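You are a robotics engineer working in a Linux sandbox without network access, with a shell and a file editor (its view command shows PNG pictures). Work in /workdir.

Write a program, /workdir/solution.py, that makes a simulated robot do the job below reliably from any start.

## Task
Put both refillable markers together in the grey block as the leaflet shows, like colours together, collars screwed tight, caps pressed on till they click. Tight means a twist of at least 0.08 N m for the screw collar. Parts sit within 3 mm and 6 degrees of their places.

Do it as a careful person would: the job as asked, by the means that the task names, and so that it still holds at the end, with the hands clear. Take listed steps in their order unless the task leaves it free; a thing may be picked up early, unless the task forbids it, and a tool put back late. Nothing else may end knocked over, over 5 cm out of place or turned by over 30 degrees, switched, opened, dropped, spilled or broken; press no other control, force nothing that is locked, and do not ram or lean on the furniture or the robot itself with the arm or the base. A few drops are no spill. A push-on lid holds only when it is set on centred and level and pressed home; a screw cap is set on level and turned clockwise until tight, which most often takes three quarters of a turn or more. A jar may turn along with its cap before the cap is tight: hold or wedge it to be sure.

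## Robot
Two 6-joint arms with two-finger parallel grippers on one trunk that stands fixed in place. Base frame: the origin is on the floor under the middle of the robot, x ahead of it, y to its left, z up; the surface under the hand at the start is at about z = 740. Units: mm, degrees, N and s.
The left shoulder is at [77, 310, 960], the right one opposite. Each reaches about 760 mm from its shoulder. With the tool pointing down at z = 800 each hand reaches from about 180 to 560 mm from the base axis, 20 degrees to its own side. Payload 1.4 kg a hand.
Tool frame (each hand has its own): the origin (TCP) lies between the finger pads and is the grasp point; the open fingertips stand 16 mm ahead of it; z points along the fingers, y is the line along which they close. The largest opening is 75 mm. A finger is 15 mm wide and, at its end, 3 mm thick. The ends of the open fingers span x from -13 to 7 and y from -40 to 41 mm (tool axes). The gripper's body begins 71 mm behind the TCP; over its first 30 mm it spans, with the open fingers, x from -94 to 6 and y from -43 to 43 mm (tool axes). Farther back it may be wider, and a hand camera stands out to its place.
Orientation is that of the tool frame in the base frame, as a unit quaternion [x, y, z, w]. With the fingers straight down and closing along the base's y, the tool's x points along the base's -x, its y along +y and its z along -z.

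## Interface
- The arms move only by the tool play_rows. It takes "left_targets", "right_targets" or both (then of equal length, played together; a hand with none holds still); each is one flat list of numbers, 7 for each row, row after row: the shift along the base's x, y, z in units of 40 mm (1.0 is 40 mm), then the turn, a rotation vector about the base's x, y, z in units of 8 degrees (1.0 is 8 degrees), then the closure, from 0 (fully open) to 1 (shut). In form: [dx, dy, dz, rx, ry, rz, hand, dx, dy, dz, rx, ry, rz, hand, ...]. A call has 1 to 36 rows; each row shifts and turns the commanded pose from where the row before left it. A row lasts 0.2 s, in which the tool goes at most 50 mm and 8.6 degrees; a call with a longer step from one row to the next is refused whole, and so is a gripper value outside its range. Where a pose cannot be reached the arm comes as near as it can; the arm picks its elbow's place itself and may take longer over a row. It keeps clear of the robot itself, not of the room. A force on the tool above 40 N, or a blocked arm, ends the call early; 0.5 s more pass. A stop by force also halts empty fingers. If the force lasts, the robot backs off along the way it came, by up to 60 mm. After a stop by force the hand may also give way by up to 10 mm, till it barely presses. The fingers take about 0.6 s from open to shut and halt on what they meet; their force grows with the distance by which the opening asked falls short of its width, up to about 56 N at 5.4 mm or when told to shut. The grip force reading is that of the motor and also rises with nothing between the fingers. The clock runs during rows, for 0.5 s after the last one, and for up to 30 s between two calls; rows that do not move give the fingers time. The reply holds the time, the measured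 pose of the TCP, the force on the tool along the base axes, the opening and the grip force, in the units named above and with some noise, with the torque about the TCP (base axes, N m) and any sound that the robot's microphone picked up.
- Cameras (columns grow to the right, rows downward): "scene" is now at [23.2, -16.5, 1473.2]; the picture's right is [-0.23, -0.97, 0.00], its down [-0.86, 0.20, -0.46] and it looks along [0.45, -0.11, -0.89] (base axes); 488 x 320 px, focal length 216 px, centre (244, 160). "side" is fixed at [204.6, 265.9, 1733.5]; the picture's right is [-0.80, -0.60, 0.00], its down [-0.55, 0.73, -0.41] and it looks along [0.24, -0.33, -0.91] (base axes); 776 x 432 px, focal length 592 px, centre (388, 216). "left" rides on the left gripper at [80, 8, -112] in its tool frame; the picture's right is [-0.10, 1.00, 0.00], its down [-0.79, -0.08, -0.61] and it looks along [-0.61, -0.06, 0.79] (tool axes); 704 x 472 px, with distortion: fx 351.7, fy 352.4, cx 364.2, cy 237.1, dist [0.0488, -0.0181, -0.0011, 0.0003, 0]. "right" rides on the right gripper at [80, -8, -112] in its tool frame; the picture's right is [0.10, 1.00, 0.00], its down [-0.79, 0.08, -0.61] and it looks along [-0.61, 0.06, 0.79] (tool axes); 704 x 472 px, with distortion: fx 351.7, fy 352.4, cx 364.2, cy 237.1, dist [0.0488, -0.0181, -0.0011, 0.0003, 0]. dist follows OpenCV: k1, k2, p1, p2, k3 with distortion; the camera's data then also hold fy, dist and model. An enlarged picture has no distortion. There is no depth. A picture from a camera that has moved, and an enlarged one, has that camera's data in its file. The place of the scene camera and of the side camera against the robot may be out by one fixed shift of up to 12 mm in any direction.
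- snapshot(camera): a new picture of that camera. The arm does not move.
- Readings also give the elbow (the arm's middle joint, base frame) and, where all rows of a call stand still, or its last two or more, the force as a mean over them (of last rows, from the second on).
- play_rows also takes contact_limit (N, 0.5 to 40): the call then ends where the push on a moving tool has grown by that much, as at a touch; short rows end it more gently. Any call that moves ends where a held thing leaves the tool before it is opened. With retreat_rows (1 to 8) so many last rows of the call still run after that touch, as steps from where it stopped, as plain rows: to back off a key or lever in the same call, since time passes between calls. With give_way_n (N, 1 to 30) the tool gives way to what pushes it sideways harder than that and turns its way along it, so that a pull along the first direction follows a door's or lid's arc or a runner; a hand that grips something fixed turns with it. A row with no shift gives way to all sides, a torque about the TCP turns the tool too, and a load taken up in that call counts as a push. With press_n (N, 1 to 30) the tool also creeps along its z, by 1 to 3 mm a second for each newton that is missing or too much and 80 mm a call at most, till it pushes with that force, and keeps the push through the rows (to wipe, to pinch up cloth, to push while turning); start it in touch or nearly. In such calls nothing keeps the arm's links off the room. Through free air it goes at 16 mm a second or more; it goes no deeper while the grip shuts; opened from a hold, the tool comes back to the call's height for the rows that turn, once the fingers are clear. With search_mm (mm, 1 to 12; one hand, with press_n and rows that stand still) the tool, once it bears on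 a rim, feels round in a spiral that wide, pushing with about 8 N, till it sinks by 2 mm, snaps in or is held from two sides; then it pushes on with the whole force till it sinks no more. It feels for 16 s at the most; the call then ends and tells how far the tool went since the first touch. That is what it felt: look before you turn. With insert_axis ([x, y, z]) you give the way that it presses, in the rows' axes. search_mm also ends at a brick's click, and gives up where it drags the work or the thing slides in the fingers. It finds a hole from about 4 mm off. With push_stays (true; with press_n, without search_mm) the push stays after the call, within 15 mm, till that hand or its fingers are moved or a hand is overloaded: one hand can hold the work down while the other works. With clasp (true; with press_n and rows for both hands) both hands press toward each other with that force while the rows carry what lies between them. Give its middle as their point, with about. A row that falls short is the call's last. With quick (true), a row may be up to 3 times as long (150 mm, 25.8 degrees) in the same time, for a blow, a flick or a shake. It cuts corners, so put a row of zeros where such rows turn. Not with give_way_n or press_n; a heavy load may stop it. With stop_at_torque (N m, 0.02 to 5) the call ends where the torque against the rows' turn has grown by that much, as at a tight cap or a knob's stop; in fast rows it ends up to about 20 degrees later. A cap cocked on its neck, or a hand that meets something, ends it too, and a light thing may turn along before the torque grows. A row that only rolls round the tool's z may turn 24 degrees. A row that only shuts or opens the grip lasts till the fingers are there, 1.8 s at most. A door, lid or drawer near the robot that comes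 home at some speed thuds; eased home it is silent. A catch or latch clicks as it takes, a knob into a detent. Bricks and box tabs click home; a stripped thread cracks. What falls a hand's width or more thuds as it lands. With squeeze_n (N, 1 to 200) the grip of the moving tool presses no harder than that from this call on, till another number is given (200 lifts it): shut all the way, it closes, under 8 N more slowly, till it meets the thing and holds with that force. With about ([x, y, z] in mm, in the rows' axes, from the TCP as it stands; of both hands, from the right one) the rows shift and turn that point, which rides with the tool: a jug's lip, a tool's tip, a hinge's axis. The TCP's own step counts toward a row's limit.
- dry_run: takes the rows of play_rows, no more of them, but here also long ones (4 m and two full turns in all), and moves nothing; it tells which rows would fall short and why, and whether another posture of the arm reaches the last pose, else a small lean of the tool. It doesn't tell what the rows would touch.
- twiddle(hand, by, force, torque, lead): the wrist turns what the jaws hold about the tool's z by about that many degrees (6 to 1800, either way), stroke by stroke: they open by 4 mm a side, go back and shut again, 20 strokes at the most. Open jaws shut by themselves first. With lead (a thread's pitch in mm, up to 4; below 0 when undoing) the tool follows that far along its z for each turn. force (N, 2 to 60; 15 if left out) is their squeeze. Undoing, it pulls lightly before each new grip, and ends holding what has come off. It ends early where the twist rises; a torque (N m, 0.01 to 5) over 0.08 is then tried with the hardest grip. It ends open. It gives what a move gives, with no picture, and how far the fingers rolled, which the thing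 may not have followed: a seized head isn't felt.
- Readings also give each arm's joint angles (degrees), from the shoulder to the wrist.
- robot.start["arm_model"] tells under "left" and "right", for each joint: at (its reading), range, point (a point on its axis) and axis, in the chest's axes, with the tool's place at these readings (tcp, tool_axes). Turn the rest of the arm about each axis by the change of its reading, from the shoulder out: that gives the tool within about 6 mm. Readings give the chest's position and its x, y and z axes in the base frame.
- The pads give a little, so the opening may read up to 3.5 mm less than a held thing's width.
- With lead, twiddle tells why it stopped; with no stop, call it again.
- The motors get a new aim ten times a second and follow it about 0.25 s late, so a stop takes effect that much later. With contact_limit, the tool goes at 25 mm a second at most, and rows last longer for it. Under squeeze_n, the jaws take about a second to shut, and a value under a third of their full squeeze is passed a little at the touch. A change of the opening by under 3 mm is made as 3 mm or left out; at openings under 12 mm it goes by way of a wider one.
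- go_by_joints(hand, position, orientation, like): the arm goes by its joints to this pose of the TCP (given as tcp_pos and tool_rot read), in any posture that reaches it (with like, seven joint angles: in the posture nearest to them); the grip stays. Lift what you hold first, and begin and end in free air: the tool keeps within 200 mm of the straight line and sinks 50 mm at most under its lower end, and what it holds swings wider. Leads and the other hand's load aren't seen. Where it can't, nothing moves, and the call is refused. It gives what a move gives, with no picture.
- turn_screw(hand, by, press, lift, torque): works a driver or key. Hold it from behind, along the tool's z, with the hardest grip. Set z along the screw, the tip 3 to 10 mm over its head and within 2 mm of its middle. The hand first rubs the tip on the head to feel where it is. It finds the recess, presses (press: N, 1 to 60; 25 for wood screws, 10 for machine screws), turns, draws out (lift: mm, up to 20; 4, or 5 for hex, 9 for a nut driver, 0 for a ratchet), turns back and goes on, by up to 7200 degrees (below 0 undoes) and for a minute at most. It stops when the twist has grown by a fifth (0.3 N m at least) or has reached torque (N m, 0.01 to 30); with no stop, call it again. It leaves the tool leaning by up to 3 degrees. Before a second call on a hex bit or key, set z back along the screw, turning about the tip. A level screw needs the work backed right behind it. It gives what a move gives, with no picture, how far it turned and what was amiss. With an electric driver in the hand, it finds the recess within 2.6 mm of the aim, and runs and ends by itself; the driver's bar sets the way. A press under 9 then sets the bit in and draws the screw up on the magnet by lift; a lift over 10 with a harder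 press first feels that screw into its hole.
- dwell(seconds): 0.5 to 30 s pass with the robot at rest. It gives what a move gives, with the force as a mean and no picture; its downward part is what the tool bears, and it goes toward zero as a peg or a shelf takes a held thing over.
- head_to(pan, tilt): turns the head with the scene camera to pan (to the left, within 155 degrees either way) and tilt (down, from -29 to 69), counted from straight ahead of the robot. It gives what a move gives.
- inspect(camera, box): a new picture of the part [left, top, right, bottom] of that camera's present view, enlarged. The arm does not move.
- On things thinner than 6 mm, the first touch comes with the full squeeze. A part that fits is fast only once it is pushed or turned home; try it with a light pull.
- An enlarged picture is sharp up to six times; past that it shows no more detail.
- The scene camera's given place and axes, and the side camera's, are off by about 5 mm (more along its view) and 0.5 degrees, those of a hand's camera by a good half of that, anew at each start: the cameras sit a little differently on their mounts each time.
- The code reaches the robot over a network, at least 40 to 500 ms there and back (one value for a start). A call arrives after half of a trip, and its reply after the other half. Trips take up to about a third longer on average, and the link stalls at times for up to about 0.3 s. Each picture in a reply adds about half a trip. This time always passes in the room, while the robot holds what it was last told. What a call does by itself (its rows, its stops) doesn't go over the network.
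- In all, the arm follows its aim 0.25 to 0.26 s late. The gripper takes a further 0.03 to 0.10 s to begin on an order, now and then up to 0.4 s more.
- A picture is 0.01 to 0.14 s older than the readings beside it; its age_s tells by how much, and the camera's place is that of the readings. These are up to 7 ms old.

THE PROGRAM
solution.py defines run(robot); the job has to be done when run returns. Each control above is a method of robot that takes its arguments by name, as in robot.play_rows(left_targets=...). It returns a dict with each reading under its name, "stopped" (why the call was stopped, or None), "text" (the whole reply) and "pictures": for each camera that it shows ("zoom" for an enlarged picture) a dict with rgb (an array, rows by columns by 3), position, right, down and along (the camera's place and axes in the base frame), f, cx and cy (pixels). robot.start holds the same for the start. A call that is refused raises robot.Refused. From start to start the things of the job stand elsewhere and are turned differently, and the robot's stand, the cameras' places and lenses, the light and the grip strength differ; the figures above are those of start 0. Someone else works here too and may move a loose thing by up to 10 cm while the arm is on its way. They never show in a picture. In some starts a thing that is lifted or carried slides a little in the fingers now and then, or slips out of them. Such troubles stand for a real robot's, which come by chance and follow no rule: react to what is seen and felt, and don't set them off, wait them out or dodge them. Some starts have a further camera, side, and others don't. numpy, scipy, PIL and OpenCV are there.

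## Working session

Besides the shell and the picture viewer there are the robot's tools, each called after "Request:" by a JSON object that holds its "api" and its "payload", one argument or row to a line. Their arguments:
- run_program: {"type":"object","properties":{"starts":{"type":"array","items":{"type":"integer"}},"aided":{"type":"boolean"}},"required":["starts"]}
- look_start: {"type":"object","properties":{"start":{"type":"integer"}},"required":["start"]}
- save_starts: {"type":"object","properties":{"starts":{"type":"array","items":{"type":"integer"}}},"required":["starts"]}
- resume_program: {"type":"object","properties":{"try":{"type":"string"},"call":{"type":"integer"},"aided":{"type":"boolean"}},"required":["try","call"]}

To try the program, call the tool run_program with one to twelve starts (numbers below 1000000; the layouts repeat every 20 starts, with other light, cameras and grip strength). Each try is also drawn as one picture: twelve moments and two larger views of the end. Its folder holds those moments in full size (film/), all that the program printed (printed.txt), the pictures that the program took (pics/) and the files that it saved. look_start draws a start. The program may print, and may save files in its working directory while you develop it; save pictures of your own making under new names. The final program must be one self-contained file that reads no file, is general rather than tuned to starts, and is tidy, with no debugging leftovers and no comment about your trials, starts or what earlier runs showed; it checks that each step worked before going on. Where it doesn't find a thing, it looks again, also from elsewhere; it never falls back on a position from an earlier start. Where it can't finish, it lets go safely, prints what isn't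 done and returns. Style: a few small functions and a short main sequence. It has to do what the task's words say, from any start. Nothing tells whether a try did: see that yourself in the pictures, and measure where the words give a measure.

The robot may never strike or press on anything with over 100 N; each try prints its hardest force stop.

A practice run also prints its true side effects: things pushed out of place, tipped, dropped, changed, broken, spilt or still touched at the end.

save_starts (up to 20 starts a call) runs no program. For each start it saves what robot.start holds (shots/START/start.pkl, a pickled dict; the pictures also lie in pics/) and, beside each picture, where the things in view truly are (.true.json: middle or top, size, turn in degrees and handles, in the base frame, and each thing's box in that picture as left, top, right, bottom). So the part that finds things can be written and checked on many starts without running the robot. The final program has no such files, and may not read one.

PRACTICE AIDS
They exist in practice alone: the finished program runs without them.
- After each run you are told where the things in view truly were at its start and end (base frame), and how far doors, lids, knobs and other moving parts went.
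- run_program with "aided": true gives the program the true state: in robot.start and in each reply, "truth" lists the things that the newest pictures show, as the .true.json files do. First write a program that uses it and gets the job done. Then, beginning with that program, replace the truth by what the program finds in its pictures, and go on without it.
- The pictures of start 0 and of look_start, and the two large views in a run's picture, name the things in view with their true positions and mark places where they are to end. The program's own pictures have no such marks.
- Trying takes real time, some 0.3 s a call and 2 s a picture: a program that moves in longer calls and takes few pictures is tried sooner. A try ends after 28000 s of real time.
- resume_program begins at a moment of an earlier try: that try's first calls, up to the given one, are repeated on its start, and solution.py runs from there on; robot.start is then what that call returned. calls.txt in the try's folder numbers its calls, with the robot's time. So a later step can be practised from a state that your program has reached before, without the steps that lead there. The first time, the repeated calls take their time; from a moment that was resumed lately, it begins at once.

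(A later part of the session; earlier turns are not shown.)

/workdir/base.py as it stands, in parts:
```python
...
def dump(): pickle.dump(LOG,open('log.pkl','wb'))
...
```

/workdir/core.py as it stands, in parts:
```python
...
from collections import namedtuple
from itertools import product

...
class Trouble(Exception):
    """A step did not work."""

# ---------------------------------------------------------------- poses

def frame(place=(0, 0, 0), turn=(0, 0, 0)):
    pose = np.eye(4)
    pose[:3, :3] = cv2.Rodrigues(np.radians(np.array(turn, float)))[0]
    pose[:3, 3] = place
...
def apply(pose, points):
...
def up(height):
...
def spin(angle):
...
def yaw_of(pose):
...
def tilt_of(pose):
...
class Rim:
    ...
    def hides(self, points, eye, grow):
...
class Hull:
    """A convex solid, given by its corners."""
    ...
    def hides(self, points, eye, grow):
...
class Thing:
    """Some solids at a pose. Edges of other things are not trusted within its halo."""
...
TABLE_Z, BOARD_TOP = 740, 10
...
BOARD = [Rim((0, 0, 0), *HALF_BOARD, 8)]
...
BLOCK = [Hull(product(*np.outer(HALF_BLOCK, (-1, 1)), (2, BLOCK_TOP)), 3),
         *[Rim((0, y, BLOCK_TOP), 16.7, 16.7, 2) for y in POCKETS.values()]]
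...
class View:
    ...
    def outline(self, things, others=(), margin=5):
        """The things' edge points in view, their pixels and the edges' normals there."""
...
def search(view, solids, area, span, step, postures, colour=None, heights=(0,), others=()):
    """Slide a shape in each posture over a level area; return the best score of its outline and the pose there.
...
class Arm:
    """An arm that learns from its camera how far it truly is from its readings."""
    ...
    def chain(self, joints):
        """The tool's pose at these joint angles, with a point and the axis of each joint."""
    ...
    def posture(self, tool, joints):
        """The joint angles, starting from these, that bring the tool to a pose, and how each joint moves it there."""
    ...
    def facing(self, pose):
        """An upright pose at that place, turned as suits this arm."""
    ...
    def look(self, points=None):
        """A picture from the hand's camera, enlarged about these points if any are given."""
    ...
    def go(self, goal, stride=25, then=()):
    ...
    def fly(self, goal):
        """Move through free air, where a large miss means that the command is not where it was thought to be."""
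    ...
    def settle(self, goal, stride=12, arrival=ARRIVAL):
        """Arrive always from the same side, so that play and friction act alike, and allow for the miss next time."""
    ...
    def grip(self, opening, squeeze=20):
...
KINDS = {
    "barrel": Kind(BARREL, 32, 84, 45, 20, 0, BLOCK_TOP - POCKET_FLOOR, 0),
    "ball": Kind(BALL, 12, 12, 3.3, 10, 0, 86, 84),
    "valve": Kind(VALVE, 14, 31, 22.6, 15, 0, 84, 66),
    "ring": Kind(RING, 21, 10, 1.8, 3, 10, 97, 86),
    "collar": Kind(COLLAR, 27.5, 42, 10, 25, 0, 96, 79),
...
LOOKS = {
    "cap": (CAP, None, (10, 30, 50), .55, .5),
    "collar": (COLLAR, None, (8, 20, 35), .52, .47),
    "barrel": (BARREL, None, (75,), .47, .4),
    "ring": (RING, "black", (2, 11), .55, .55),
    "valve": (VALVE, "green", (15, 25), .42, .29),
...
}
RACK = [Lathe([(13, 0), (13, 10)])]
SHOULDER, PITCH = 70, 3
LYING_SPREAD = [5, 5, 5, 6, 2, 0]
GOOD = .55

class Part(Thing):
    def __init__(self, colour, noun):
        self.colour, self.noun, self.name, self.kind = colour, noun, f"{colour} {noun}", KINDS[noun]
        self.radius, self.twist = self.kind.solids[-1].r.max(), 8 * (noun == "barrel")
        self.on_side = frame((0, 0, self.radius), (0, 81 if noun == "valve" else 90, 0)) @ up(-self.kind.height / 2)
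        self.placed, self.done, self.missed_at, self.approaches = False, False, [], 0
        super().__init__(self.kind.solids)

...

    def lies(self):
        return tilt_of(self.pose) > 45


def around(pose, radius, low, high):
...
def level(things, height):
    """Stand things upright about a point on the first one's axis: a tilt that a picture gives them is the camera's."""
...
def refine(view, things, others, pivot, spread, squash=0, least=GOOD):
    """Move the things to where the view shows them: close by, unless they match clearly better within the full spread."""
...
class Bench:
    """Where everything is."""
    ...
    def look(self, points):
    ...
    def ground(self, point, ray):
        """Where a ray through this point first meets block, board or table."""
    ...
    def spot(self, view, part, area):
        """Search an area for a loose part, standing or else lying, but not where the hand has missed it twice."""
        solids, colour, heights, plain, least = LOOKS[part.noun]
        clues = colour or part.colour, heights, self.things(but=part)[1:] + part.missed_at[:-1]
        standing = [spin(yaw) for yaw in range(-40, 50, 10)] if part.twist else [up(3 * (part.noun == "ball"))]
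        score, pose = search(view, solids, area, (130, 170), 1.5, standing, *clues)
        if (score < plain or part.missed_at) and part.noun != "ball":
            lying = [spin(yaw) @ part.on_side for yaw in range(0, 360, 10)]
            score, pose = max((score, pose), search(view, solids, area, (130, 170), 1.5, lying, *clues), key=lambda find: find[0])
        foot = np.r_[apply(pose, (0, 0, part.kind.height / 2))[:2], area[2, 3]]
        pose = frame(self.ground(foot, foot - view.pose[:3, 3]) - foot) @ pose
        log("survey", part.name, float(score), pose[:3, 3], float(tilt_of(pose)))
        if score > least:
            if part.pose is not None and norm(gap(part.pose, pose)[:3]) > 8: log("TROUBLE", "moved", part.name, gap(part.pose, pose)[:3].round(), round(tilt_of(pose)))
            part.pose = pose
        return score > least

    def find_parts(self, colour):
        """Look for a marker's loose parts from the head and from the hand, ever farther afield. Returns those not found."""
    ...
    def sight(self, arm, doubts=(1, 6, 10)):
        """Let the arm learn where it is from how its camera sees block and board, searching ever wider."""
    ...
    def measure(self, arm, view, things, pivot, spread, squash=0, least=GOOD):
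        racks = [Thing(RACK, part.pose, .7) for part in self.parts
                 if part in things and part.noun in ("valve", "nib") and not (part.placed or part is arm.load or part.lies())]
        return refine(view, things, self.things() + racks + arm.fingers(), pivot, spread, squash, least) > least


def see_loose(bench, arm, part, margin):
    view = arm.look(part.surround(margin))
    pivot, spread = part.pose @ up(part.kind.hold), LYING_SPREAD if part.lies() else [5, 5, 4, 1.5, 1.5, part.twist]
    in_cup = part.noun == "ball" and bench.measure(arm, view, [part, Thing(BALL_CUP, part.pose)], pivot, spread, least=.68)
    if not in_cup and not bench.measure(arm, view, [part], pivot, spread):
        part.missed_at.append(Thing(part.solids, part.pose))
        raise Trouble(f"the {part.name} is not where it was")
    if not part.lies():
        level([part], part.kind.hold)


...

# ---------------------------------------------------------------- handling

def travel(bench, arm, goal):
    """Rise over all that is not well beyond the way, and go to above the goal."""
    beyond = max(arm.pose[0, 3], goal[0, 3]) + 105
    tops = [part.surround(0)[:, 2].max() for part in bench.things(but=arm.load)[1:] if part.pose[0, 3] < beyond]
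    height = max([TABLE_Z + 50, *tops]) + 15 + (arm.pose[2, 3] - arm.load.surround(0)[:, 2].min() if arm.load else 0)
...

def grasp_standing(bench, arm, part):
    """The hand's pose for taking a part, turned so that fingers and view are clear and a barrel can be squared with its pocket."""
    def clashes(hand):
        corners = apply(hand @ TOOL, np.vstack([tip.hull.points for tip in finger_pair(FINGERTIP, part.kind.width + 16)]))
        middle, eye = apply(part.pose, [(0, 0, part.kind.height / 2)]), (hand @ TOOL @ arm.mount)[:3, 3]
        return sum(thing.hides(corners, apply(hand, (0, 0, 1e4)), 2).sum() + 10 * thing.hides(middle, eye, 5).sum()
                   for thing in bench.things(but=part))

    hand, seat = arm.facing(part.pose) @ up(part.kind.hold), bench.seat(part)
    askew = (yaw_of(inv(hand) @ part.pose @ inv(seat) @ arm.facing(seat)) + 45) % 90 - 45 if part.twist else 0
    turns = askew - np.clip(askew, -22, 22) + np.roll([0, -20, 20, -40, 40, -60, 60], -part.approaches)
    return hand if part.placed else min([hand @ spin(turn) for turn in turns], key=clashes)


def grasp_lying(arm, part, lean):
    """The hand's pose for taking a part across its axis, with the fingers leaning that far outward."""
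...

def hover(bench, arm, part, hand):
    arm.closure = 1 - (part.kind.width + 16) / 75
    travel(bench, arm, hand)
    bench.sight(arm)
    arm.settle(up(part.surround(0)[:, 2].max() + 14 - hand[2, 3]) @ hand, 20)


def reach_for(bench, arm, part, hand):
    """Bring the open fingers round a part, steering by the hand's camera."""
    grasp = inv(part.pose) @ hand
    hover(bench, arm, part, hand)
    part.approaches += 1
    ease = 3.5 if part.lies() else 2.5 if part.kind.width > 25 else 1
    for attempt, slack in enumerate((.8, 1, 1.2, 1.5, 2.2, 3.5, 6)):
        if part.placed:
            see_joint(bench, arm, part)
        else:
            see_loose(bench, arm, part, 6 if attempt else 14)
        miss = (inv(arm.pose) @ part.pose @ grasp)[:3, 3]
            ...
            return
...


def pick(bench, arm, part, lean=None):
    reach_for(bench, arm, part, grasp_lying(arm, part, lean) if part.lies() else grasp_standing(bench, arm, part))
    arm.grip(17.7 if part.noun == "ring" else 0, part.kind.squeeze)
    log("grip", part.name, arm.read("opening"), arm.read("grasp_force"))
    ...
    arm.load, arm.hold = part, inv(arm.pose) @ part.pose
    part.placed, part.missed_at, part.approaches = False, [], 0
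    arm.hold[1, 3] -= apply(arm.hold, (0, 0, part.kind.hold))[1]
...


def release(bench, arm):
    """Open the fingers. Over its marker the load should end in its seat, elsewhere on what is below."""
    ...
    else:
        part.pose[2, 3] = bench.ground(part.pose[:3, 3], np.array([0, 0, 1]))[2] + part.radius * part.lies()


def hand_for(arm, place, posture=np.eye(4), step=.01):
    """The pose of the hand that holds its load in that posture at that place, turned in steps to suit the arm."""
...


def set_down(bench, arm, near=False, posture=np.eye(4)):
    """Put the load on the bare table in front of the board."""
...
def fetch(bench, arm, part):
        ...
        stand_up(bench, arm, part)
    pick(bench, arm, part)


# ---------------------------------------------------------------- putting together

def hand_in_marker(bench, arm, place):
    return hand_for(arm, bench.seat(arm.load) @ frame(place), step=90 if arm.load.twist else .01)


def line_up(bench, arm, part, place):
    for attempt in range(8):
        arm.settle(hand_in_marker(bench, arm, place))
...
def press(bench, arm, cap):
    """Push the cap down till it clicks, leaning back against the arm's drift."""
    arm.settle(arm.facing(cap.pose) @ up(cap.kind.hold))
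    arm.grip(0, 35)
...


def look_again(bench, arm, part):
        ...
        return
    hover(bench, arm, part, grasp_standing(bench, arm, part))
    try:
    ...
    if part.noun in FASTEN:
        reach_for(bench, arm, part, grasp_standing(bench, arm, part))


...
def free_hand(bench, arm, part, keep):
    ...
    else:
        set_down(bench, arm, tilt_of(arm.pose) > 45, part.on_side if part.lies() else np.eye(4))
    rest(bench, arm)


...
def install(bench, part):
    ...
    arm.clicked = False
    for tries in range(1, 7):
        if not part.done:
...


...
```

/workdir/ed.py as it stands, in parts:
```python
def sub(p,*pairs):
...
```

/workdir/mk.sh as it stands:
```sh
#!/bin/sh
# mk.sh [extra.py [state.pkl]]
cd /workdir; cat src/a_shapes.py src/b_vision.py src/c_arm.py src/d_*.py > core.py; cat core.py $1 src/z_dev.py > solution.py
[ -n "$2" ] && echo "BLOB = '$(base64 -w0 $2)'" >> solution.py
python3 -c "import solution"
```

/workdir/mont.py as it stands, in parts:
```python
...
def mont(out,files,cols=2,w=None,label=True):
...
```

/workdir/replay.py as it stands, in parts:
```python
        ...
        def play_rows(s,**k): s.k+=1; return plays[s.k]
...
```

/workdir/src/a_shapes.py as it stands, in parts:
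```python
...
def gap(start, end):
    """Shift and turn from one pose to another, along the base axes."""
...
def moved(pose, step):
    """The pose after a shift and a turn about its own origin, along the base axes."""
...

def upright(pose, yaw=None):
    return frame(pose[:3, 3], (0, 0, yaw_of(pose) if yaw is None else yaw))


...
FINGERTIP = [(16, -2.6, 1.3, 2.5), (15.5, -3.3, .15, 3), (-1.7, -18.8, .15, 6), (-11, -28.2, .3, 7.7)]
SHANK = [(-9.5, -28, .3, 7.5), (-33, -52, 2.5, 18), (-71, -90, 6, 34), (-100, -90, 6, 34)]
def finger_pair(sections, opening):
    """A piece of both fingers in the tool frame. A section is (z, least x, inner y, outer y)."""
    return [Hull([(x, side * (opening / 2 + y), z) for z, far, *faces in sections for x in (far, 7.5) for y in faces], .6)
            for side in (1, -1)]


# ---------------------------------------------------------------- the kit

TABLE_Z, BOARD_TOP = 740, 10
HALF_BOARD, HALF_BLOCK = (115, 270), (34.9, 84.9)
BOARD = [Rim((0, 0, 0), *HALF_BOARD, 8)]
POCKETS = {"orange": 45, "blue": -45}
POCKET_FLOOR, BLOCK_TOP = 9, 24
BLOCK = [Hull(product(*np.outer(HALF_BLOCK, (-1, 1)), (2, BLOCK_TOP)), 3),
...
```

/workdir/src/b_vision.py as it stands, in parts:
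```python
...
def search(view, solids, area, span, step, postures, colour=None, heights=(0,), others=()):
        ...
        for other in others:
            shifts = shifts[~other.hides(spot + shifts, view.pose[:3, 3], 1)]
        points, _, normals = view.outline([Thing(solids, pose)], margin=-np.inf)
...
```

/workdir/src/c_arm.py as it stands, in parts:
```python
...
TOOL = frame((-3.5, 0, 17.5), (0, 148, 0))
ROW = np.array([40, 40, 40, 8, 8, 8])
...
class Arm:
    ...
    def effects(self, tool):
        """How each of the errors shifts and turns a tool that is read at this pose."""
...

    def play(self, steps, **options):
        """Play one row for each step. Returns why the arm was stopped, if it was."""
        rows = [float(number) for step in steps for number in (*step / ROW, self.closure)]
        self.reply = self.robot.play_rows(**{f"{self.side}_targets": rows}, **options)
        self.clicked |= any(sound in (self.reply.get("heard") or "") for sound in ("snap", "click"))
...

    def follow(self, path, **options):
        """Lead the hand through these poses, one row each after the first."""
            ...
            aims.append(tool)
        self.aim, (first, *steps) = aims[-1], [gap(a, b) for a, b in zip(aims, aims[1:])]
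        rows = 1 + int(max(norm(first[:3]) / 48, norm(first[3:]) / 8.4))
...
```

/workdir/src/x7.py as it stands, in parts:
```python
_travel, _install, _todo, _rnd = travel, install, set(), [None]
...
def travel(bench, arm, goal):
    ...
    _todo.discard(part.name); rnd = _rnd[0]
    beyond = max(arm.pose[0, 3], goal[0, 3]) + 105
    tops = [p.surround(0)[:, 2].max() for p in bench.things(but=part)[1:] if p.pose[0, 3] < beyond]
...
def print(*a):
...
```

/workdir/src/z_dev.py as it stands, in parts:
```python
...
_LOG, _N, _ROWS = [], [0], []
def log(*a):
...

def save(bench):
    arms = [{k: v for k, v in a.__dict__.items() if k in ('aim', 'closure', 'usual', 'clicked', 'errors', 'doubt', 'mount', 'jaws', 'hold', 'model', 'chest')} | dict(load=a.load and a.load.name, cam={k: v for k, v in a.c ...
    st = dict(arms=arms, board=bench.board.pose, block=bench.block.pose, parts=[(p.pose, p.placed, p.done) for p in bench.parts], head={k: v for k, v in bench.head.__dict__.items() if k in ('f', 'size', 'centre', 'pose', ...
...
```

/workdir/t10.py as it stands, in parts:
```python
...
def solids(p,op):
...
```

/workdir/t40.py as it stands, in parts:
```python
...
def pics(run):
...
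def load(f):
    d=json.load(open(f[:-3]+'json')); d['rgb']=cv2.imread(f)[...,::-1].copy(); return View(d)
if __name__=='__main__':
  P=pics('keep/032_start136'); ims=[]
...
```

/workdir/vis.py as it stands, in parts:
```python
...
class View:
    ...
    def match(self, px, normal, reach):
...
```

```bash
cd /workdir && sed "s/, 'truth'.*//" runs/034_start101/printed.txt | cut -c1-520; cat > t43.py <<'EOF'
from t40 import *
P=pics('runs/032_start128')
ims=[]
v0=load(P[7]); b=Thing(BOARD,frame((540,0,750))); k=Thing(BLOCK,frame((540,0,750)))
for _ in range(3): q=refine(v0,[b,k],[],b.pose,[10,10,20,2,2,3])
print(q)
for c,sg in ((632,1),(682,-1)):
    v=load(P[c]); im=cv2.resize(v.rgb[...,::-1],None,fx=2,fy=2,interpolation=cv2.INTER_CUBIC)
    r=Thing([Hull(product((-85,-55),(110*sg,200*sg),(0,8)),2)],b.pose)
    for x in v.outline([r])[1]: cv2.circle(im,tuple(int(c) for c in (x*2+.5)*16),16,(255,0,255),-1,16,4)
    ims.append(im[320:])
mont('pics/m.png',ims,2)
EOF
python3 t43.py
```

```text
(322, -275, 745, 32, 0) {'stopped': None, 'text': 'every row is in reach', 'every row is in reach': ''
(322, -275, 745, 45, 0) {'stopped': None, 'text': 'every row is in reach', 'every row is in reach': ''
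(322, -275, 750, -45, 0) {'stopped': None, 'text': 'every row is in reach', 'every row is in reach': ''
(322, -275, 800, -45, 0) {'stopped': None, 'text': 'every row is in reach', 'every row is in reach': ''
(275, -180, 745, 32, 0) {'stopped': None, 'text': "right hand would fall short: row 1 (row 1: the arm would meet the robot's body; short by 27.0 mm and 5.0 degrees; no clear posture reaches the last pose from here; it does with the tool turned by [-9.0, 12.0, 0.0] degrees about the base axes)", 'right hand would fall short': "row 1 (row 1: the arm would meet the robot's body; short by 27.0 mm and 5.0 degrees; no clear posture reaches the last pose from here; it does with the tool turned by [-9.0, 12.0, 0.0] degrees
(610, -135, 760, 0, 0) {'stopped': None, 'text': "right hand would fall short: row 1 (row 1: the arm can't take that pose from this posture; short by 65.0 mm and 10.0 degrees; no clear posture reaches the last pose from here; it does with the tool turned by [13.0, -27.0, 0.0] degrees about the base axes)", 'right hand would fall short': "row 1 (row 1: the arm can't take that pose from this posture; short by 65.0 mm and 10.0 degrees; no clear posture reaches the last pose from here; it does with the tool turned by [
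(610, -135, 760, 15, 0) {'stopped': None, 'text': "right hand would fall short: row 1 (row 1: the arm can't take that pose from this posture; short by 18.0 mm and 2.0 degrees; no clear posture reaches the last pose from here; it does with the tool turned by [7.0, -13.0, 0.0] degrees about the base axes)", 'right hand would fall short': "row 1 (row 1: the arm can't take that pose from this posture; short by 18.0 mm and 2.0 degrees; no clear posture reaches the last pose from here; it does with the tool turned by [7.
(610, -135, 760, 30, 0) {'stopped': None, 'text': 'every row is in reach', 'every row is in reach': ''
(540, -95, 760, 15, 100) {'stopped': None, 'text': 'every row is in reach', 'every row is in reach': ''
(540, -95, 760, 15, -140) {'stopped': None, 'text': 'right hand would fall short: row 1 (row 1: joint 6 at its end (1 is at the shoulder); short by 40.0 mm and 30.0 degrees; no clear posture reaches the last pose from here)', 'right hand would fall short': 'row 1 (row 1: joint 6 at its end (1 is at the shoulder); short by 40.0 mm and 30.0 degrees; no clear posture reaches the last pose from here)'
(715, -117, 745, 45, 0) {'stopped': None, 'text': 'right hand would fall short: row 1 (row 1: the arm is stretched; short by 9.0 mm and 1.0 degrees; no clear posture reaches the last pose from here; it does with the tool turned by [13.0, -27.0, 0.0] degrees about the base axes)', 'right hand would fall short': 'row 1 (row 1: the arm is stretched; short by 9.0 mm and 1.0 degrees; no clear posture reaches the last pose from here; it does with the tool turned by [13.0, -27.0, 0.0] degrees about the base axes)'
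0.9571428571428572
```

View /workdir/pics/m.png

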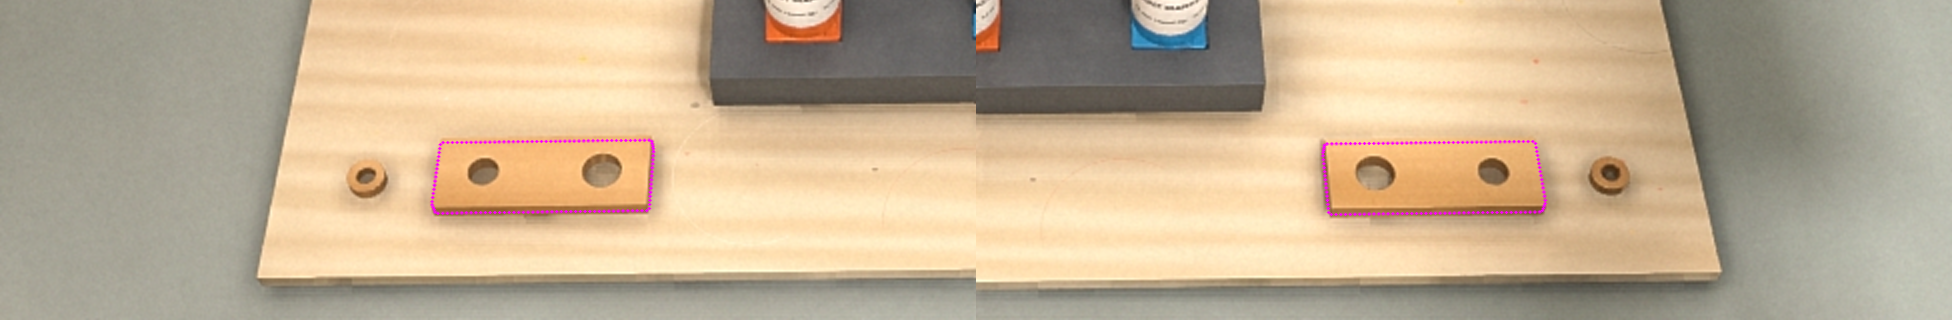

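```bash
cd /workdir && mkdir -p bak/src_034 && cp src/*.py bak/src_034/ && python3 - <<'EOF'
import glob,re,numpy as np
# first 'hold' after each grip in natural runs
D={}
for f in glob.glob('runs/02[6-8]*/log.txt')+glob.glob('runs/031*/log.txt'):
    noun=None;first=False
    for l in open(f):
        m=re.match(r'\[\d+\] grip \w+ (\w+)',l)
        if m: noun=m[1]; first=True
        m=re.match(r'\[\d+\] hold \[(.*)\]',l)
        if m and noun:
            D.setdefault((noun,first),[]).append([float(x) for x in m[1].split()]); first=False
np.set_printoptions(suppress=True,precision=1)
for k,v in sorted(D.items()):
    v=np.array(v); print(k,len(v),np.percentile(v[:,[0,2,4]],[0,5,95,100],axis=0).T.round(1).tolist())
EOF
```

```text
('ball', False) 58 [[-1.8, -1.8, 1.0, 1.0], [-0.6, -0.6, 1.4, 1.4], [-0.2, -0.2, 0.3, 0.3]]
('ball', True) 22 [[-1.8, -1.2, 0.8, 1.0], [-1.2, -0.6, 0.7, 1.4], [-0.2, -0.2, 0.3, 0.3]]
('barrel', False) 88 [[-2.3, -2.0, 0.7, 0.8], [-8.6, -8.5, 1.7, 1.8], [-0.1, -0.0, 0.8, 1.0]]
('barrel', True) 22 [[-2.4, -1.6, 0.8, 0.9], [-10.7, -8.0, 1.7, 1.8], [-0.6, -0.2, 0.6, 0.7]]
('cap', False) 144 [[-2.1, -1.4, 1.4, 1.5], [-2.0, -0.8, 1.7, 1.8], [-0.8, -0.7, 2.2, 4.6]]
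('cap', True) 21 [[-1.2, -1.1, 0.9, 1.3], [-1.0, -0.6, 1.2, 1.8], [-0.4, -0.4, 0.1, 0.2]]
('collar', False) 138 [[-6.2, -6.0, 1.5, 1.6], [-1.7, -1.7, 1.4, 1.9], [-0.1, -0.0, 13.8, 14.0]]
('collar', True) 22 [[-1.7, -1.6, 1.4, 1.9], [-1.7, -1.0, 1.3, 1.9], [-0.4, -0.2, 0.2, 0.3]]
('nib', False) 93 [[-1.3, -1.2, 0.6, 0.8], [-0.2, -0.2, 1.0, 1.0], [-1.2, -1.1, 0.7, 1.0]]
('nib', True) 19 [[-1.6, -1.3, 0.5, 0.8], [-0.3, -0.3, 1.1, 1.6], [-1.4, -1.0, 0.5, 1.0]]
('ring', False) 92 [[-1.8, -1.0, 0.8, 0.8], [-1.1, -0.7, 1.5, 1.5], [-2.6, -1.5, 0.7, 3.2]]
('ring', True) 21 [[-1.2, -1.0, 0.8, 1.0], [-0.8, -0.3, 1.3, 1.4], [-1.1, -0.9, 0.2, 0.5]]
('valve', False) 108 [[-1.2, -0.7, 1.0, 1.5], [-1.8, -0.8, 1.0, 1.1], [-0.7, -0.6, 0.6, 1.1]]
('valve', True) 22 [[-0.9, -0.9, 0.4, 1.2], [-0.8, -0.6, 1.1, 1.9], [-0.8, -0.5, 0.4, 0.7]]
```

```bash
cd /workdir && cat ed.py && python3 - <<'EOF'
from ed import sub
sub('src/a_shapes.py',
('''            for side in (1, -1)]


# ---------------------------------------------------------------- the kit''','''            for side in (1, -1)]


def finger_points(opening):
    """Points strewn over both fingers, most thickly near their corners."""
    random, pieces = np.random.default_rng(0), finger_pair(FINGERTIP, opening) + finger_pair(SHANK, opening)
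    return np.vstack([random.dirichlet([.1] * len(piece.hull.points), 80) @ piece.hull.points for piece in pieces])


# ---------------------------------------------------------------- the kit'''),
('''POCKETS = {''','''RACKS = [Hull(product((-85, -55), (110 * side, 200 * side), (0, 8)), 3) for side in (1, -1)]
POCKETS = {'''))
sub('src/b_vision.py',('''view.pose[:3, 3], 1)]''','''view.pose[:3, 3], other.halo + 1.3)]'''))
sub('src/c_arm.py',
(('''    def follow(self, path, **options):''','''        self.aim, (first, *steps)'''),'''    def aim_for(self, pose):
        """What the tool has to read for the hand to be at this pose."""
        wanted = tool = pose @ TOOL @ inv(self.jaws)
        for _ in range(3):
            tool = moved(wanted, -self.effects(tool) @ self.errors)
        return tool

    def reaches(self, pose):
        return "in reach" in self.robot.dry_run(**self.rows([gap(self.aim, self.aim_for(pose))]))["text"]

    def follow(self, path, **options):
        """Lead the hand through these poses, one row each after the first."""
        aims = [self.aim, *map(self.aim_for, path)]
'''),
('''    def play(self, steps, **options):''','''    def rows(self, steps):
        return {f"{self.side}_targets": [float(number) for step in steps for number in (*step / ROW, self.closure)]}

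    def play(self, steps, **options):'''),
('''        rows = [float(number) for step in steps for number in (*step / ROW, self.closure)]
        self.reply = self.robot.play_rows(**{f"{self.side}_targets": rows}, **options)''','''        self.reply = self.robot.play_rows(**self.rows(steps), **options)'''))
EOF
sed -n '/def rows/,/def path/p' src/c_arm.py
```

```text
def sub(p,*pairs):
    s=open(p).read()
    for a,b in pairs:
        if isinstance(a,tuple): i=s.index(a[0]); j=s.index(a[1],i) if a[1] else len(s); s=s[:i]+b+s[j:]
        else:
            assert s.count(a)==1,a; s=s.replace(a,b)
    open(p,'w').write(s)
    def rows(self, steps):
        return {f"{self.side}_targets": [float(number) for step in steps for number in (*step / ROW, self.closure)]}

    def play(self, steps, **options):
        """Play one row for each step. Returns why the arm was stopped, if it was."""
        self.reply = self.robot.play_rows(**self.rows(steps), **options)
        self.clicked |= any(sound in (self.reply.get("heard") or "") for sound in ("snap", "click"))
        self.note(self.read_tool())
        if self.reply["stopped"]:
            self.aim = self.tool
        return self.reply["stopped"]

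    def aim_for(self, pose):
        """What the tool has to read for the hand to be at this pose."""
        wanted = tool = pose @ TOOL @ inv(self.jaws)
        for _ in range(3):
            tool = moved(wanted, -self.effects(tool) @ self.errors)
        return tool

    def reaches(self, pose):
        return "in reach" in self.robot.dry_run(**self.rows([gap(self.aim, self.aim_for(pose))]))["text"]

    def follow(self, path, **options):
        """Lead the hand through these poses, one row each after the first."""
        aims = [self.aim, *map(self.aim_for, path)]
        self.aim, (first, *steps) = aims[-1], [gap(a, b) for a, b in zip(aims, aims[1:])]
        rows = 1 + int(max(norm(first[:3]) / 48, norm(first[3:]) / 8.4))
        return self.play([first / rows] * rows + steps, **options)

    def path(self, goal, stride):
```

```bash
cd /workdir && python3 - <<'EOF'
from ed import sub
sub('src/d_task.py',
('''LYING_SPREAD = [5, 5, 5, 6, 2, 0]
''',''),
('''RACK = [Lathe''','''RACK_HOLE = [Lathe'''),('''Thing(RACK, part.pose, .7)''','''Thing(RACK_HOLE, part.pose, .7)'''),
(('''        self.on_side = ''','''        super().__init__'''),'''        self.flat = 81 if noun == "valve" else 90
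        self.placed = self.done = self.handled = False
        self.missed_at, self.failed = [], []
'''),
('''    def lies(self):
        return tilt_of(self.pose) > 45
''','''    def middle(self):
        return self.pose @ up(self.kind.height / 2)

    def lies(self):
        return tilt_of(self.pose) > 10

    def resting(self, tilt):
        """Its pose when it is tilted that far towards x, with its middle over the origin and its lowest point level with it."""
        shape, half, angle = self.solids[-1], self.kind.height / 2, np.radians(tilt)
        return frame((0, 0, max(shape.r * abs(np.sin(angle)) + (half - shape.z) * np.cos(angle))), (0, tilt, 0)) @ up(-half)

    def lose(self):
        self.missed_at.append(Thing(self.solids, self.pose, 10))
        raise Trouble(f"the {self.name} is not where it was")
'''),
('''spin(yaw) @ part.on_side for yaw''','''spin(yaw) @ part.resting(part.flat) for yaw'''),
('''LYING_SPREAD if part.lies()''','''[5, 5, 5, 6, 4, 0] if part.lies()'''),
('''        part.missed_at.append(Thing(part.solids, part.pose))
        raise Trouble(f"the {part.name} is not where it was")
''','''        part.lose()
'''),
(('''def grasp_standing(''','''def hover('''),'''def clashes(bench, arm, part, hand):
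    """How much is in the way of the fingers, the camera and its view of a part, or has been at a pose like this."""
    eye = (hand @ TOOL @ arm.mount)[:3, 3]
    fingers = [apply(hand @ TOOL, finger_points(part.kind.width + spare)) for spare in (0, 16)]
    points = np.vstack([*fingers, eye + list(product((-20, 0, 20), repeat=3))])
    things = [*bench.things(but=part), Thing(RACKS, bench.board.pose)]
    return (sum(thing.hides(points, eye + (0, 0, 1e4), 1.5).sum() for thing in things)
            + sum(points[:, 2] < bench.ground(part.middle()[:3, 3], DOWN)[2] - 3)
            + 30 * sum(thing.hides(part.middle()[None, :3, 3], eye, 5).sum() for thing in things[:-1])
            + 60 * sum(norm(gap(hand, failed)) < 15 for failed in part.failed))


def usual_grasp(arm, part):
    return arm.facing(part.pose) @ up(part.kind.hold)


def grasps(bench, arm, part):
    """Poses of the hand for taking a part across its axis, each with how awkward it is for what follows."""
    usual, seat, height = usual_grasp(arm, part), bench.seat(part), part.kind.height
    askew = (yaw_of(inv(usual) @ part.pose @ inv(seat) @ arm.facing(seat)) + 45) % 90 - 45 if part.twist else 0
    for turn in () if part.lies() else TURNS:
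        yield abs(turn) / 100, usual @ spin(askew - np.clip(askew, -22, 22) + turn)
    best = min(max(22, part.kind.hold + 3.5), height - 5)
    for along, lean, side, flip in product({best, 5, height - 5}, (-38, 0, 15, 30, 45), (0, -18, 18, -35, 35), (1, -1)):
        z = (usual @ frame(turn=(side, -lean, 0)))[:3, :3] @ DOWN
        y = flip * np.cross(z, part.pose[:3, 2])
        if norm(y) > .2:
            pads = part.pose @ up(along)
            pads[:3, :3] = np.transpose([np.cross(y, z) / norm(y), y / norm(y), z])
            hand = pads @ frame((-2, 0, part.radius / 4 - 14)) @ inv(TOOL)
            slant, turn = tilt_of(inv(hand) @ part.pose), abs(yaw_of(inv(usual) @ hand))
            if turn < 115:
                yield 20 + slant / 6 + turn / 20 + abs(side) / 6 + 10 * (along != best), hand


def choose_grasp(bench, arm, part):
    for cost, hand in sorted(grasps(bench, arm, part), key=lambda grasp: grasp[0] + clashes(bench, arm, part, grasp[1])):
        log("grasp", part.name, float(cost), clashes(bench, arm, part, hand), gap(np.eye(4), inv(usual_grasp(arm, part)) @ hand))
        if arm.reaches(hand):
            return hand
    raise Trouble(f"the {part.name} is out of reach")


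def make_out(bench, arm, part):
    """See from near by how a part stands or lies, whichever way it has fallen."""
    area, (solids, colour, heights, *_) = frame(bench.ground(part.middle()[:3, 3], DOWN)), LOOKS[part.noun]
    lookout = min([arm.facing(area) @ spin(turn) @ frame((-70, 0, 70)) for turn in TURNS], key=partial(clashes, bench, arm, part))
    travel(bench, arm, lookout)
    bench.sight(arm)
    wide, close = (arm.look(around(area, radius, 0, part.kind.height + 10)) for radius in (150, part.kind.height / 2 + 22))
    others, finds = bench.things(but=part) + arm.fingers(), []
    for tilt in range(0, 91 if part.noun == "ring" else 181, 15):
        postures = [spin(yaw) @ part.resting(tilt) for yaw in range(0, 360, 12)]
        guess = Thing(part.solids, search(wide, solids, area, (25, 25), 1, postures, colour or part.colour, heights)[1])
        middle = guess.pose @ up(part.kind.height / 2)
        match = refine(close, [guess], others, middle, [5, 5, 5, 6, 6, part.twist]) if guess.pose is not area else 0
        finds.append((match + .06 * (tilt_of(guess.pose) < 10), guess.pose))
    match, pose = max(finds, key=lambda find: find[0])
    log("made", part.name, float(match), pose[:3, 3], pose[:3, 2], " ".join(f"{tilt_of(p):.0f}:{q:.2f}" for q, p in finds)); save(bench, wide=wide, close=close, part=part.name, area=area, others=others)
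    if match < GOOD:
        part.failed.append(lookout)
        part.lose()
    part.pose = pose
    if not part.lies():
        level([part], part.kind.hold)


'''),
('''    part.approaches += 1
''',''),
('''def pick(bench, arm, part, lean=None):
    reach_for(bench, arm, part, grasp_lying(arm, part, lean) if part.lies() else grasp_standing(bench, arm, part))
''','''def pick(bench, arm, part, hand):
    part.handled = True
    part.failed.append(hand)
    reach_for(bench, arm, part, hand)
'''),
('''part.placed, part.missed_at, part.approaches = False, [], 0''','''part.placed, part.missed_at, part.failed = False, [], []'''),
('''bench.ground(part.pose[:3, 3], np.array([0, 0, 1]))[2] + part.radius * part.lies()''','''bench.ground(part.pose[:3, 3], DOWN)[2]'''),
(('''def hand_for(''','''# ---------------------------------------------------------------- putting'''),'''def set_down(bench, arm):
    """Put the load on the bare table: upright if the hand can lean far enough, else along the arm's reach."""
    part = arm.load
    slant = np.degrees(np.arctan2(arm.hold[0, 2], arm.hold[2, 2]))
    tilt = 0 if -83 < slant < 26 else np.copysign(part.flat, slant)
    x, y = NEAR_SPOT if tilt > 0 or tilt - slant > 35 else FAR_SPOT
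    goal = arm.facing(bench.board.pose @ frame((x, y * arm.sign, -BOARD_TOP))) @ part.resting(tilt)
    hand = goal @ inv(frame(arm.hold[:3, 3], (0, slant, 0)))
    log("down", part.name, float(slant), float(tilt), x)
    travel(bench, arm, hand)
    bench.sight(arm)
    arm.fly(up(25) @ hand)
    bench.sight(arm)
    arm.go(hand, 4)
    release(bench, arm)


def fetch(bench, arm, part):
    """Take up a part. One that has fallen over or is hemmed in is taken as it can be, put down better and taken again."""
    bench.find_parts(part.colour)
    if part.pose is None:
        raise Trouble(f"the {part.name} is not to be found")
    for _ in range(5):
        if part.noun != "ball" and (part.handled or part.lies()):
            make_out(bench, arm, part)
        hand = choose_grasp(bench, arm, part)
        pick(bench, arm, part, hand)
        if tilt_of(hand) < 1 and not part.lies():
            return
        set_down(bench, arm)
    raise Trouble(f"the {part.name} does not stay upright")


'''),
('''def hand_in_marker(bench, arm, place):
    return hand_for(arm, bench.seat(arm.load) @ frame(place), step=90 if arm.load.twist else .01)
''','''def hand_in_marker(bench, arm, place):
    """The pose of the hand that holds its load at that place in its marker, turned to suit the arm."""
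    goal, step = bench.seat(arm.load) @ frame(place), 90 if arm.load.twist else .01
    turn = (yaw_of(arm.facing(goal)) - yaw_of(goal @ inv(arm.hold)) + 180) % 360 - 180
    return goal @ spin(step * round(turn / step)) @ inv(arm.hold)
'''),
('''    hover(bench, arm, part, grasp_standing(bench, arm, part))''','''    hover(bench, arm, part, usual_grasp(arm, part))'''),
('''        reach_for(bench, arm, part, grasp_standing(bench, arm, part))''','''        reach_for(bench, arm, part, usual_grasp(arm, part))'''),
('''        pick(bench, arm, part)
        raise Trouble(f"the {part.name} sat''','''        pick(bench, arm, part, usual_grasp(arm, part))
        raise Trouble(f"the {part.name} sat'''),
('''    arm.settle(arm.facing(cap.pose) @ up(cap.kind.hold))''','''    arm.settle(usual_grasp(arm, cap))'''),
('''set_down(bench, arm, tilt_of(arm.pose) > 45, part.on_side if part.lies() else np.eye(4))''','''set_down(bench, arm)'''),
('''range(1, 7):''','''range(1, 9):'''),
('''# ---------------------------------------------------------------- handling
''','''# ---------------------------------------------------------------- handling

TURNS = (0, -20, 20, -40, 40, -60, 60)
NEAR_SPOT, FAR_SPOT = (-218, 275), (-190, 60)

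'''))
sub('src/a_shapes.py',('''from itertools''','''from functools import partial
from itertools'''),('''# ---------------------------------------------------------------- poses
''','''# ---------------------------------------------------------------- poses

DOWN = np.array([0, 0, -1.])

'''))
sub('src/z_dev.py',('''def save(bench):
''','''def save(bench, **more):
    if more:
        pack = lambda v: {k: x for k, x in v.__dict__.items() if k in ('rgb', 'f', 'size', 'centre', 'pose', 'read')} if isinstance(v, View) else v
        more['others'] = [(getattr(o, 'name', None), o.pose) for o in more['others']]
        return _pk.dump({k: pack(v) for k, v in more.items()}, open(f'made{_N[0]}.pkl', 'wb'))
'''))
EOF
./mk.sh src/x7.py && cat > t44.py <<'EOF'
import pickle,time,core
from core import *
core.log=lambda *a,**k:None
np.set_printoptions(suppress=True,precision=1,linewidth=200)
R=pickle.load(open('/workdir/runs/033_start118/rows.pkl','rb'))
class Rb: start=R[0][3]
HOME=dict(barrel=(610,135,750),cap=(610,210,750),collar=(537,135,750),ring=(535,205,750),valve=(470,130,750),nib=(470,180,750),ball=(470,230,754))
def reaches(arm,hand):
    j,_=arm.posture(hand@TOOL,np.array([-20*arm.sign,35,0,85,30,90,0.])); rg=np.array(arm.model['range'])
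    return norm(gap(arm.chain(j)[0],hand@TOOL))<1 and all(j>=rg[:,0]-1e-6) and all(j<=rg[:,1]+1e-6)
Arm.reaches=reaches
def setup(noun):
    b=Bench(Rb); b.board.pose=b.block.pose=frame((540,0,750)); order=list(KINDS)
    for p in b.parts:
        x,y,z=HOME[p.noun]; p.pose=frame((x,y*(1 if p.colour=='orange' else -1),z))
        if order.index(p.noun)<order.index(noun): p.pose=b.seat(p)@up(p.kind.seat-9*(p.noun=='collar')); p.placed=True
    return b,b.arms['orange'],next(p for p in b.parts if p.name=='orange '+noun)
def show(b,arm,p):
    t=time.time(); h=choose_grasp(b,arm,p); z=inv(usual_grasp(arm,p))[:3,:3]@(h@TOOL)[:3,2]; hold=inv(h)@p.pose
    print(p.name,'clash',clashes(b,arm,p,h),'usual' if tilt_of(h)<1 else 'other','z',z*100,'turn',round(yaw_of(inv(usual_grasp(arm,p))@h)),'slant',round(np.degrees(np.arctan2(hold[0,2],hold[2,2]))),'along',round((inv(p.pose)@h@TOOL@frame((2,0,14-p.radius/4)))[2,3]),f'{time.time()-t:.1f}s')
if __name__=='__main__':
    for noun in KINDS:
        b,arm,p=setup(noun); print([int(clashes(b,arm,p,usual_grasp(arm,p)@spin(t))) for t in TURNS],end=' '); show(b,arm,p)
    for noun,x,y,z,yaw,tilt in (('barrel',539,101,750,180,90),('cap',519,102,750,180,90),('nib',507,95,750,132,90),('nib',505,97,750,-40,90),('ring',540,96,750,0,0),('valve',468,128,752,200,16),('valve',470,123,752,-90,60),('collar',491,20,750,0,0),('ball',499,20,750,0,0),
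        ('nib',322,275,740,-18,90),('nib',350,60,740,130,90),('cap',322,275,740,-18,90),('cap',350,60,740,130,90),('ring',322,275,740,-18,90),('ring',350,60,740,130,90),('valve',322,275,740,-18,81),('valve',350,60,740,130,81),('cap',350,60,740,0,180)):
        b,arm,p=setup(noun); p.pose=frame((x,y,z),(0,0,yaw))@p.resting(tilt); print((x,y,yaw,tilt),end=' '); show(b,arm,p)
EOF
python3 t44.py
```

```text
[0, 0, 0, 0, 0, 0, 0] orange barrel clash 0 usual z [ 53.    0.  -84.8] turn 0 slant 0 along 53 0.8s
[0, 0, 0, 0, 0, 0, 0] orange ball clash 0 usual z [ 53.    0.  -84.8] turn 0 slant 0 along 9 0.5s
[0, 0, 0, 0, 0, 0, 0] orange valve clash 0 usual z [ 53.   -0.  -84.8] turn 0 slant 0 along 29 0.5s
[0, 0, 0, 0, 0, 0, 0] orange ring clash 0 usual z [ 53.   -0.  -84.8] turn 0 slant 0 along 9 0.3s
[0, 0, 0, 0, 0, 0, 0] orange collar clash 0 usual z [ 53.   -0.  -84.8] turn 0 slant 0 along 17 0.7s
[0, 0, 0, 0, 0, 0, 0] orange nib clash 0 usual z [ 53.    0.  -84.8] turn 0 slant 0 along 24 0.7s
[0, 0, 0, 0, 0, 0, 0] orange cap clash 0 usual z [ 53.   -0.  -84.8] turn 0 slant 0 along 33 0.8s
(539, 101, 180, 90) orange barrel clash 9 other z [ 70.7   0.  -70.7] turn 31 slant -85 along 79 0.5s
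(519, 102, 180, 90) orange cap clash 0 other z [ 69.5  27.8 -66.3] turn 32 slant -75 along 60 0.6s
(507, 95, 132, 90) orange nib clash 0 other z [ 70.7  -0.  -70.7] turn -13 slant -78 along 22 0.6s
(505, 97, -40, 90) orange nib clash 1 other z [ 25.9  -0.  -96.6] turn -6 slant 73 along 5 0.6s
(540, 96, 0, 0) orange ring clash 38 usual z [ 26.5 -45.9 -84.8] turn -60 slant 0 along 9 0.3s
(468, 128, 200, 16) orange valve clash 0 other z [ 70.7   0.  -70.7] turn -15 slant 5 along 26 0.5s
(470, 123, -90, 60) orange valve clash 0 other z [   0.   -0. -100.] turn -58 slant 28 along 26 0.5s
(491, 20, 0, 0) orange collar clash 0 usual z [ 40.6  34.1 -84.8] turn 40 slant 0 along 17 0.8s
(499, 20, 0, 0) orange ball clash 8 other z [ 46.9  54.7 -69.3] turn 49 slant 14 along 7 0.5s
(322, 275, -18, 90) orange nib clash 0 other z [-61.6   0.  -78.8] turn -3 slant 20 along 22 0.6s
(350, 60, 130, 90) orange nib clash 0 other z [ 70.7  -0.  -70.7] turn 0 slant -77 along 22 0.6s
(322, 275, -18, 90) orange cap clash 0 other z [-61.6  -0.  -78.8] turn -4 slant 20 along 29 0.6s
(350, 60, 130, 90) orange cap clash 0 other z [ 70.7   0.  -70.7] turn 0 slant -77 along 28 0.6s
(322, 275, -18, 90) orange ring clash 0 other z [-61.6   0.  -78.8] turn -3 slant 20 along 5 0.2s
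(350, 60, 130, 90) orange ring clash 0 other z [ 70.7  -0.  -70.7] turn 0 slant -77 along 5 0.2s
(322, 275, -18, 81) orange valve clash 0 other z [-61.6   0.  -78.8] turn -4 slant 11 along 26 0.4s
(350, 60, 130, 81) orange valve clash 0 other z [ 70.7  -0.  -70.7] turn 0 slant -68 along 26 0.4s
(350, 60, 0, 180) orange cap clash 0 other z [ 25.9  -0.  -96.6] turn 0 slant 163 along 29 0.8s
```

```bash
cd /workdir && python3 - <<'EOF'
from ed import sub
sub('src/a_shapes.py',('len(piece.hull.points), 80)','len(piece.hull.points), 200)'),
('''def upright(pose''','''def slant_of(pose):
    """How far the pose's z is tilted towards x."""
    return np.degrees(np.arctan2(pose[0, 2], pose[2, 2]))


def upright(pose'''))
sub('src/d_task.py',
(('''    things = [*bench.things(but=part), Thing(RACKS''','''def usual_grasp'''),'''    others, middle = bench.things(but=part), part.middle()[:3, 3]
    touches = sum(thing.hides(points, eye - 1e4 * DOWN, 1.5).sum() for thing in (*others, Thing(RACKS, bench.board.pose)))
    touches += sum(points[:, 2] < bench.ground(middle, DOWN)[2] - 3)
    hidden = any(thing.hides([middle], eye, 5) for thing in others)
    return 10 * np.sqrt(touches) + 25 * hidden + 50 * sum(norm(gap(hand, failed)) < 15 for failed in part.failed)


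'''),
('''slant, turn = tilt_of(inv(hand) @ part.pose),''','''slant, turn = slant_of(inv(hand) @ part.pose),'''),
('''            if turn < 115:
                yield 20 + slant / 6''','''            if turn < 115 and -173 < slant < 107:
                yield 20 + abs(slant) / 6'''),
('''    part = arm.load
    slant = np.degrees(np.arctan2(arm.hold[0, 2], arm.hold[2, 2]))
''','''    part, slant = arm.load, slant_of(arm.hold)
'''))
EOF
./mk.sh src/x7.py && python3 t44.py | cut -c1-140; python3 - <<'EOF'
from t44 import *
b,arm,p=setup('ring'); p.pose=frame((540,96,750))
L=sorted([(c+clashes(b,arm,p,h),c,i,h) for i,(c,h) in enumerate(grasps(b,arm,p))])
for t,c,i,h in L[:8]: print(round(t),round(c),reaches(arm,h),(h@TOOL)[:3,2]*100,round(yaw_of(h)))
EOF
```

```text
[0, 0, 0, 0, 0, 0, 0] orange barrel clash 0.0 usual z [ 53.    0.  -84.8] turn 0 slant 0 along 53 1.3s
[0, 0, 0, 0, 0, 0, 0] orange ball clash 0.0 usual z [ 53.    0.  -84.8] turn 0 slant 0 along 9 0.9s
[0, 0, 0, 0, 0, 0, 0] orange valve clash 0.0 usual z [ 53.   -0.  -84.8] turn 0 slant 0 along 29 0.9s
[0, 0, 0, 0, 0, 0, 0] orange ring clash 0.0 usual z [ 53.   -0.  -84.8] turn 0 slant 0 along 9 0.6s
[0, 0, 0, 0, 0, 0, 0] orange collar clash 0.0 usual z [ 53.   -0.  -84.8] turn 0 slant 0 along 17 1.4s
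[0, 0, 0, 0, 0, 0, 0] orange nib clash 0.0 usual z [ 53.    0.  -84.8] turn 0 slant 0 along 24 1.4s
[0, 0, 0, 0, 0, 0, 0] orange cap clash 0.0 usual z [ 53.   -0.  -84.8] turn 0 slant 0 along 33 1.4s
(539, 101, 180, 90) orange barrel clash 51.96152422706632 other z [ 70.7   0.  -70.7] turn 31 slant -85 along 79 1.0s
(519, 102, 180, 90) orange cap clash 0.0 other z [ 69.5  27.8 -66.3] turn 32 slant -75 along 60 1.1s
(507, 95, 132, 90) orange nib clash 0.0 other z [ 69.5 -27.8 -66.3] turn -13 slant -74 along 22 1.0s
(505, 97, -40, 90) orange nib clash 0.0 other z [ 50.   -0.  -86.6] turn -6 slant 88 along 5 1.0s
(540, 96, 0, 0) orange ring clash 25.0 other z [ 46.9 -54.7 -69.3] turn -49 slant 14 along 5 0.6s
(468, 128, 200, 16) orange valve clash 0.0 other z [ 70.7   0.  -70.7] turn -15 slant 5 along 26 0.9s
(470, 123, -90, 60) orange valve clash 0.0 other z [   0.   -0. -100.] turn -58 slant 28 along 26 0.9s
(491, 20, 0, 0) orange collar clash 0.0 usual z [ 40.6  34.1 -84.8] turn 40 slant 0 along 17 1.4s
(499, 20, 0, 0) orange ball clash 56.568542494923804 other z [ 66.2  51.5 -54.5] turn 38 slant 25 along 7 0.9s
(322, 275, -18, 90) orange nib clash 0.0 other z [-61.6   0.  -78.8] turn -3 slant 20 along 22 1.0s
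(350, 60, 130, 90) orange nib clash 0.0 other z [ 70.7  -0.  -70.7] turn 0 slant -77 along 22 1.0s
(322, 275, -18, 90) orange cap clash 0.0 other z [-61.6  -0.  -78.8] turn -4 slant 20 along 29 1.1s
(350, 60, 130, 90) orange cap clash 0.0 other z [ 70.7   0.  -70.7] turn 0 slant -77 along 28 1.1s
(322, 275, -18, 90) orange ring clash 0.0 other z [-61.6   0.  -78.8] turn -3 slant 20 along 5 0.4s
(350, 60, 130, 90) orange ring clash 0.0 other z [ 70.7  -0.  -70.7] turn 0 slant -77 along 5 0.4s
(322, 275, -18, 81) orange valve clash 0.0 other z [-61.6   0.  -78.8] turn -4 slant 11 along 26 0.7s
(350, 60, 130, 81) orange valve clash 0.0 other z [ 70.7  -0.  -70.7] turn 0 slant -68 along 26 0.7s
(350, 60, 0, 180) orange cap clash 0.0 other z [ 70.7  -0.  -70.7] turn 0 slant -167 along 28 0.6s
56 31 True [  9.5 -71.4 -69.3] -82
60 1 True [ -2.8 -52.9 -84.8] -93
102 30 True [-10.5 -60.8 -78.7] -100
115 27 True [  4.7 -39.5 -91.8] -83
115 0 True [ 15.5 -50.7 -84.8] -73
125 32 True [ 27.5 -79.3 -54.5] -71
130 43 True [-10.5 -60.8 -78.7] 80
143 0 True [ 31.9 -42.3 -84.8] -53
```

```bash
cd /workdir && python3 - <<'EOF'
from ed import sub
sub('src/x7.py',('''    beyond = max(''','''    if rnd.uniform() < .2:
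        _travel(bench, arm, goal); bench.sight(arm)
        arm.go(up(-rnd.uniform(0, 10)) @ frame(rnd.normal(0, 1.2, 3)) @ goal)
        arm.grip(part.kind.width + 6)
        log("DROP", part.name, "over", arm.pose[:3, 3])
        raise Trouble("d")
    beyond = max('''))
EOF
./mk.sh src/x7.py; cat > rs.sh <<'EOF'
#!/bin/sh
for d in /workdir/runs/$1_start*; do echo "== ${d##*start}"; grep -h -E "RESULT|DROP|Trouble [^d]|Error" $d/log.txt | grep -v "RESULT.* False True" | sed -E 's/Trouble the //; s/orange/o/; s/blue/b/; s/\.[0-9]* *([] ])/\1/g; s/RESULT (. [a-z]+) (True|False) (True|False).*/=\3/' | cut -c1-90 | tr '\n' ';'; echo; done
cat /workdir/runs/$1_start*/log.txt | grep RESULT | awk '$5=="True"{n++; ok+=($6=="True")} END{print ok"/"n}'
EOF
chmod +x rs.sh
```

```text
(no output)
```

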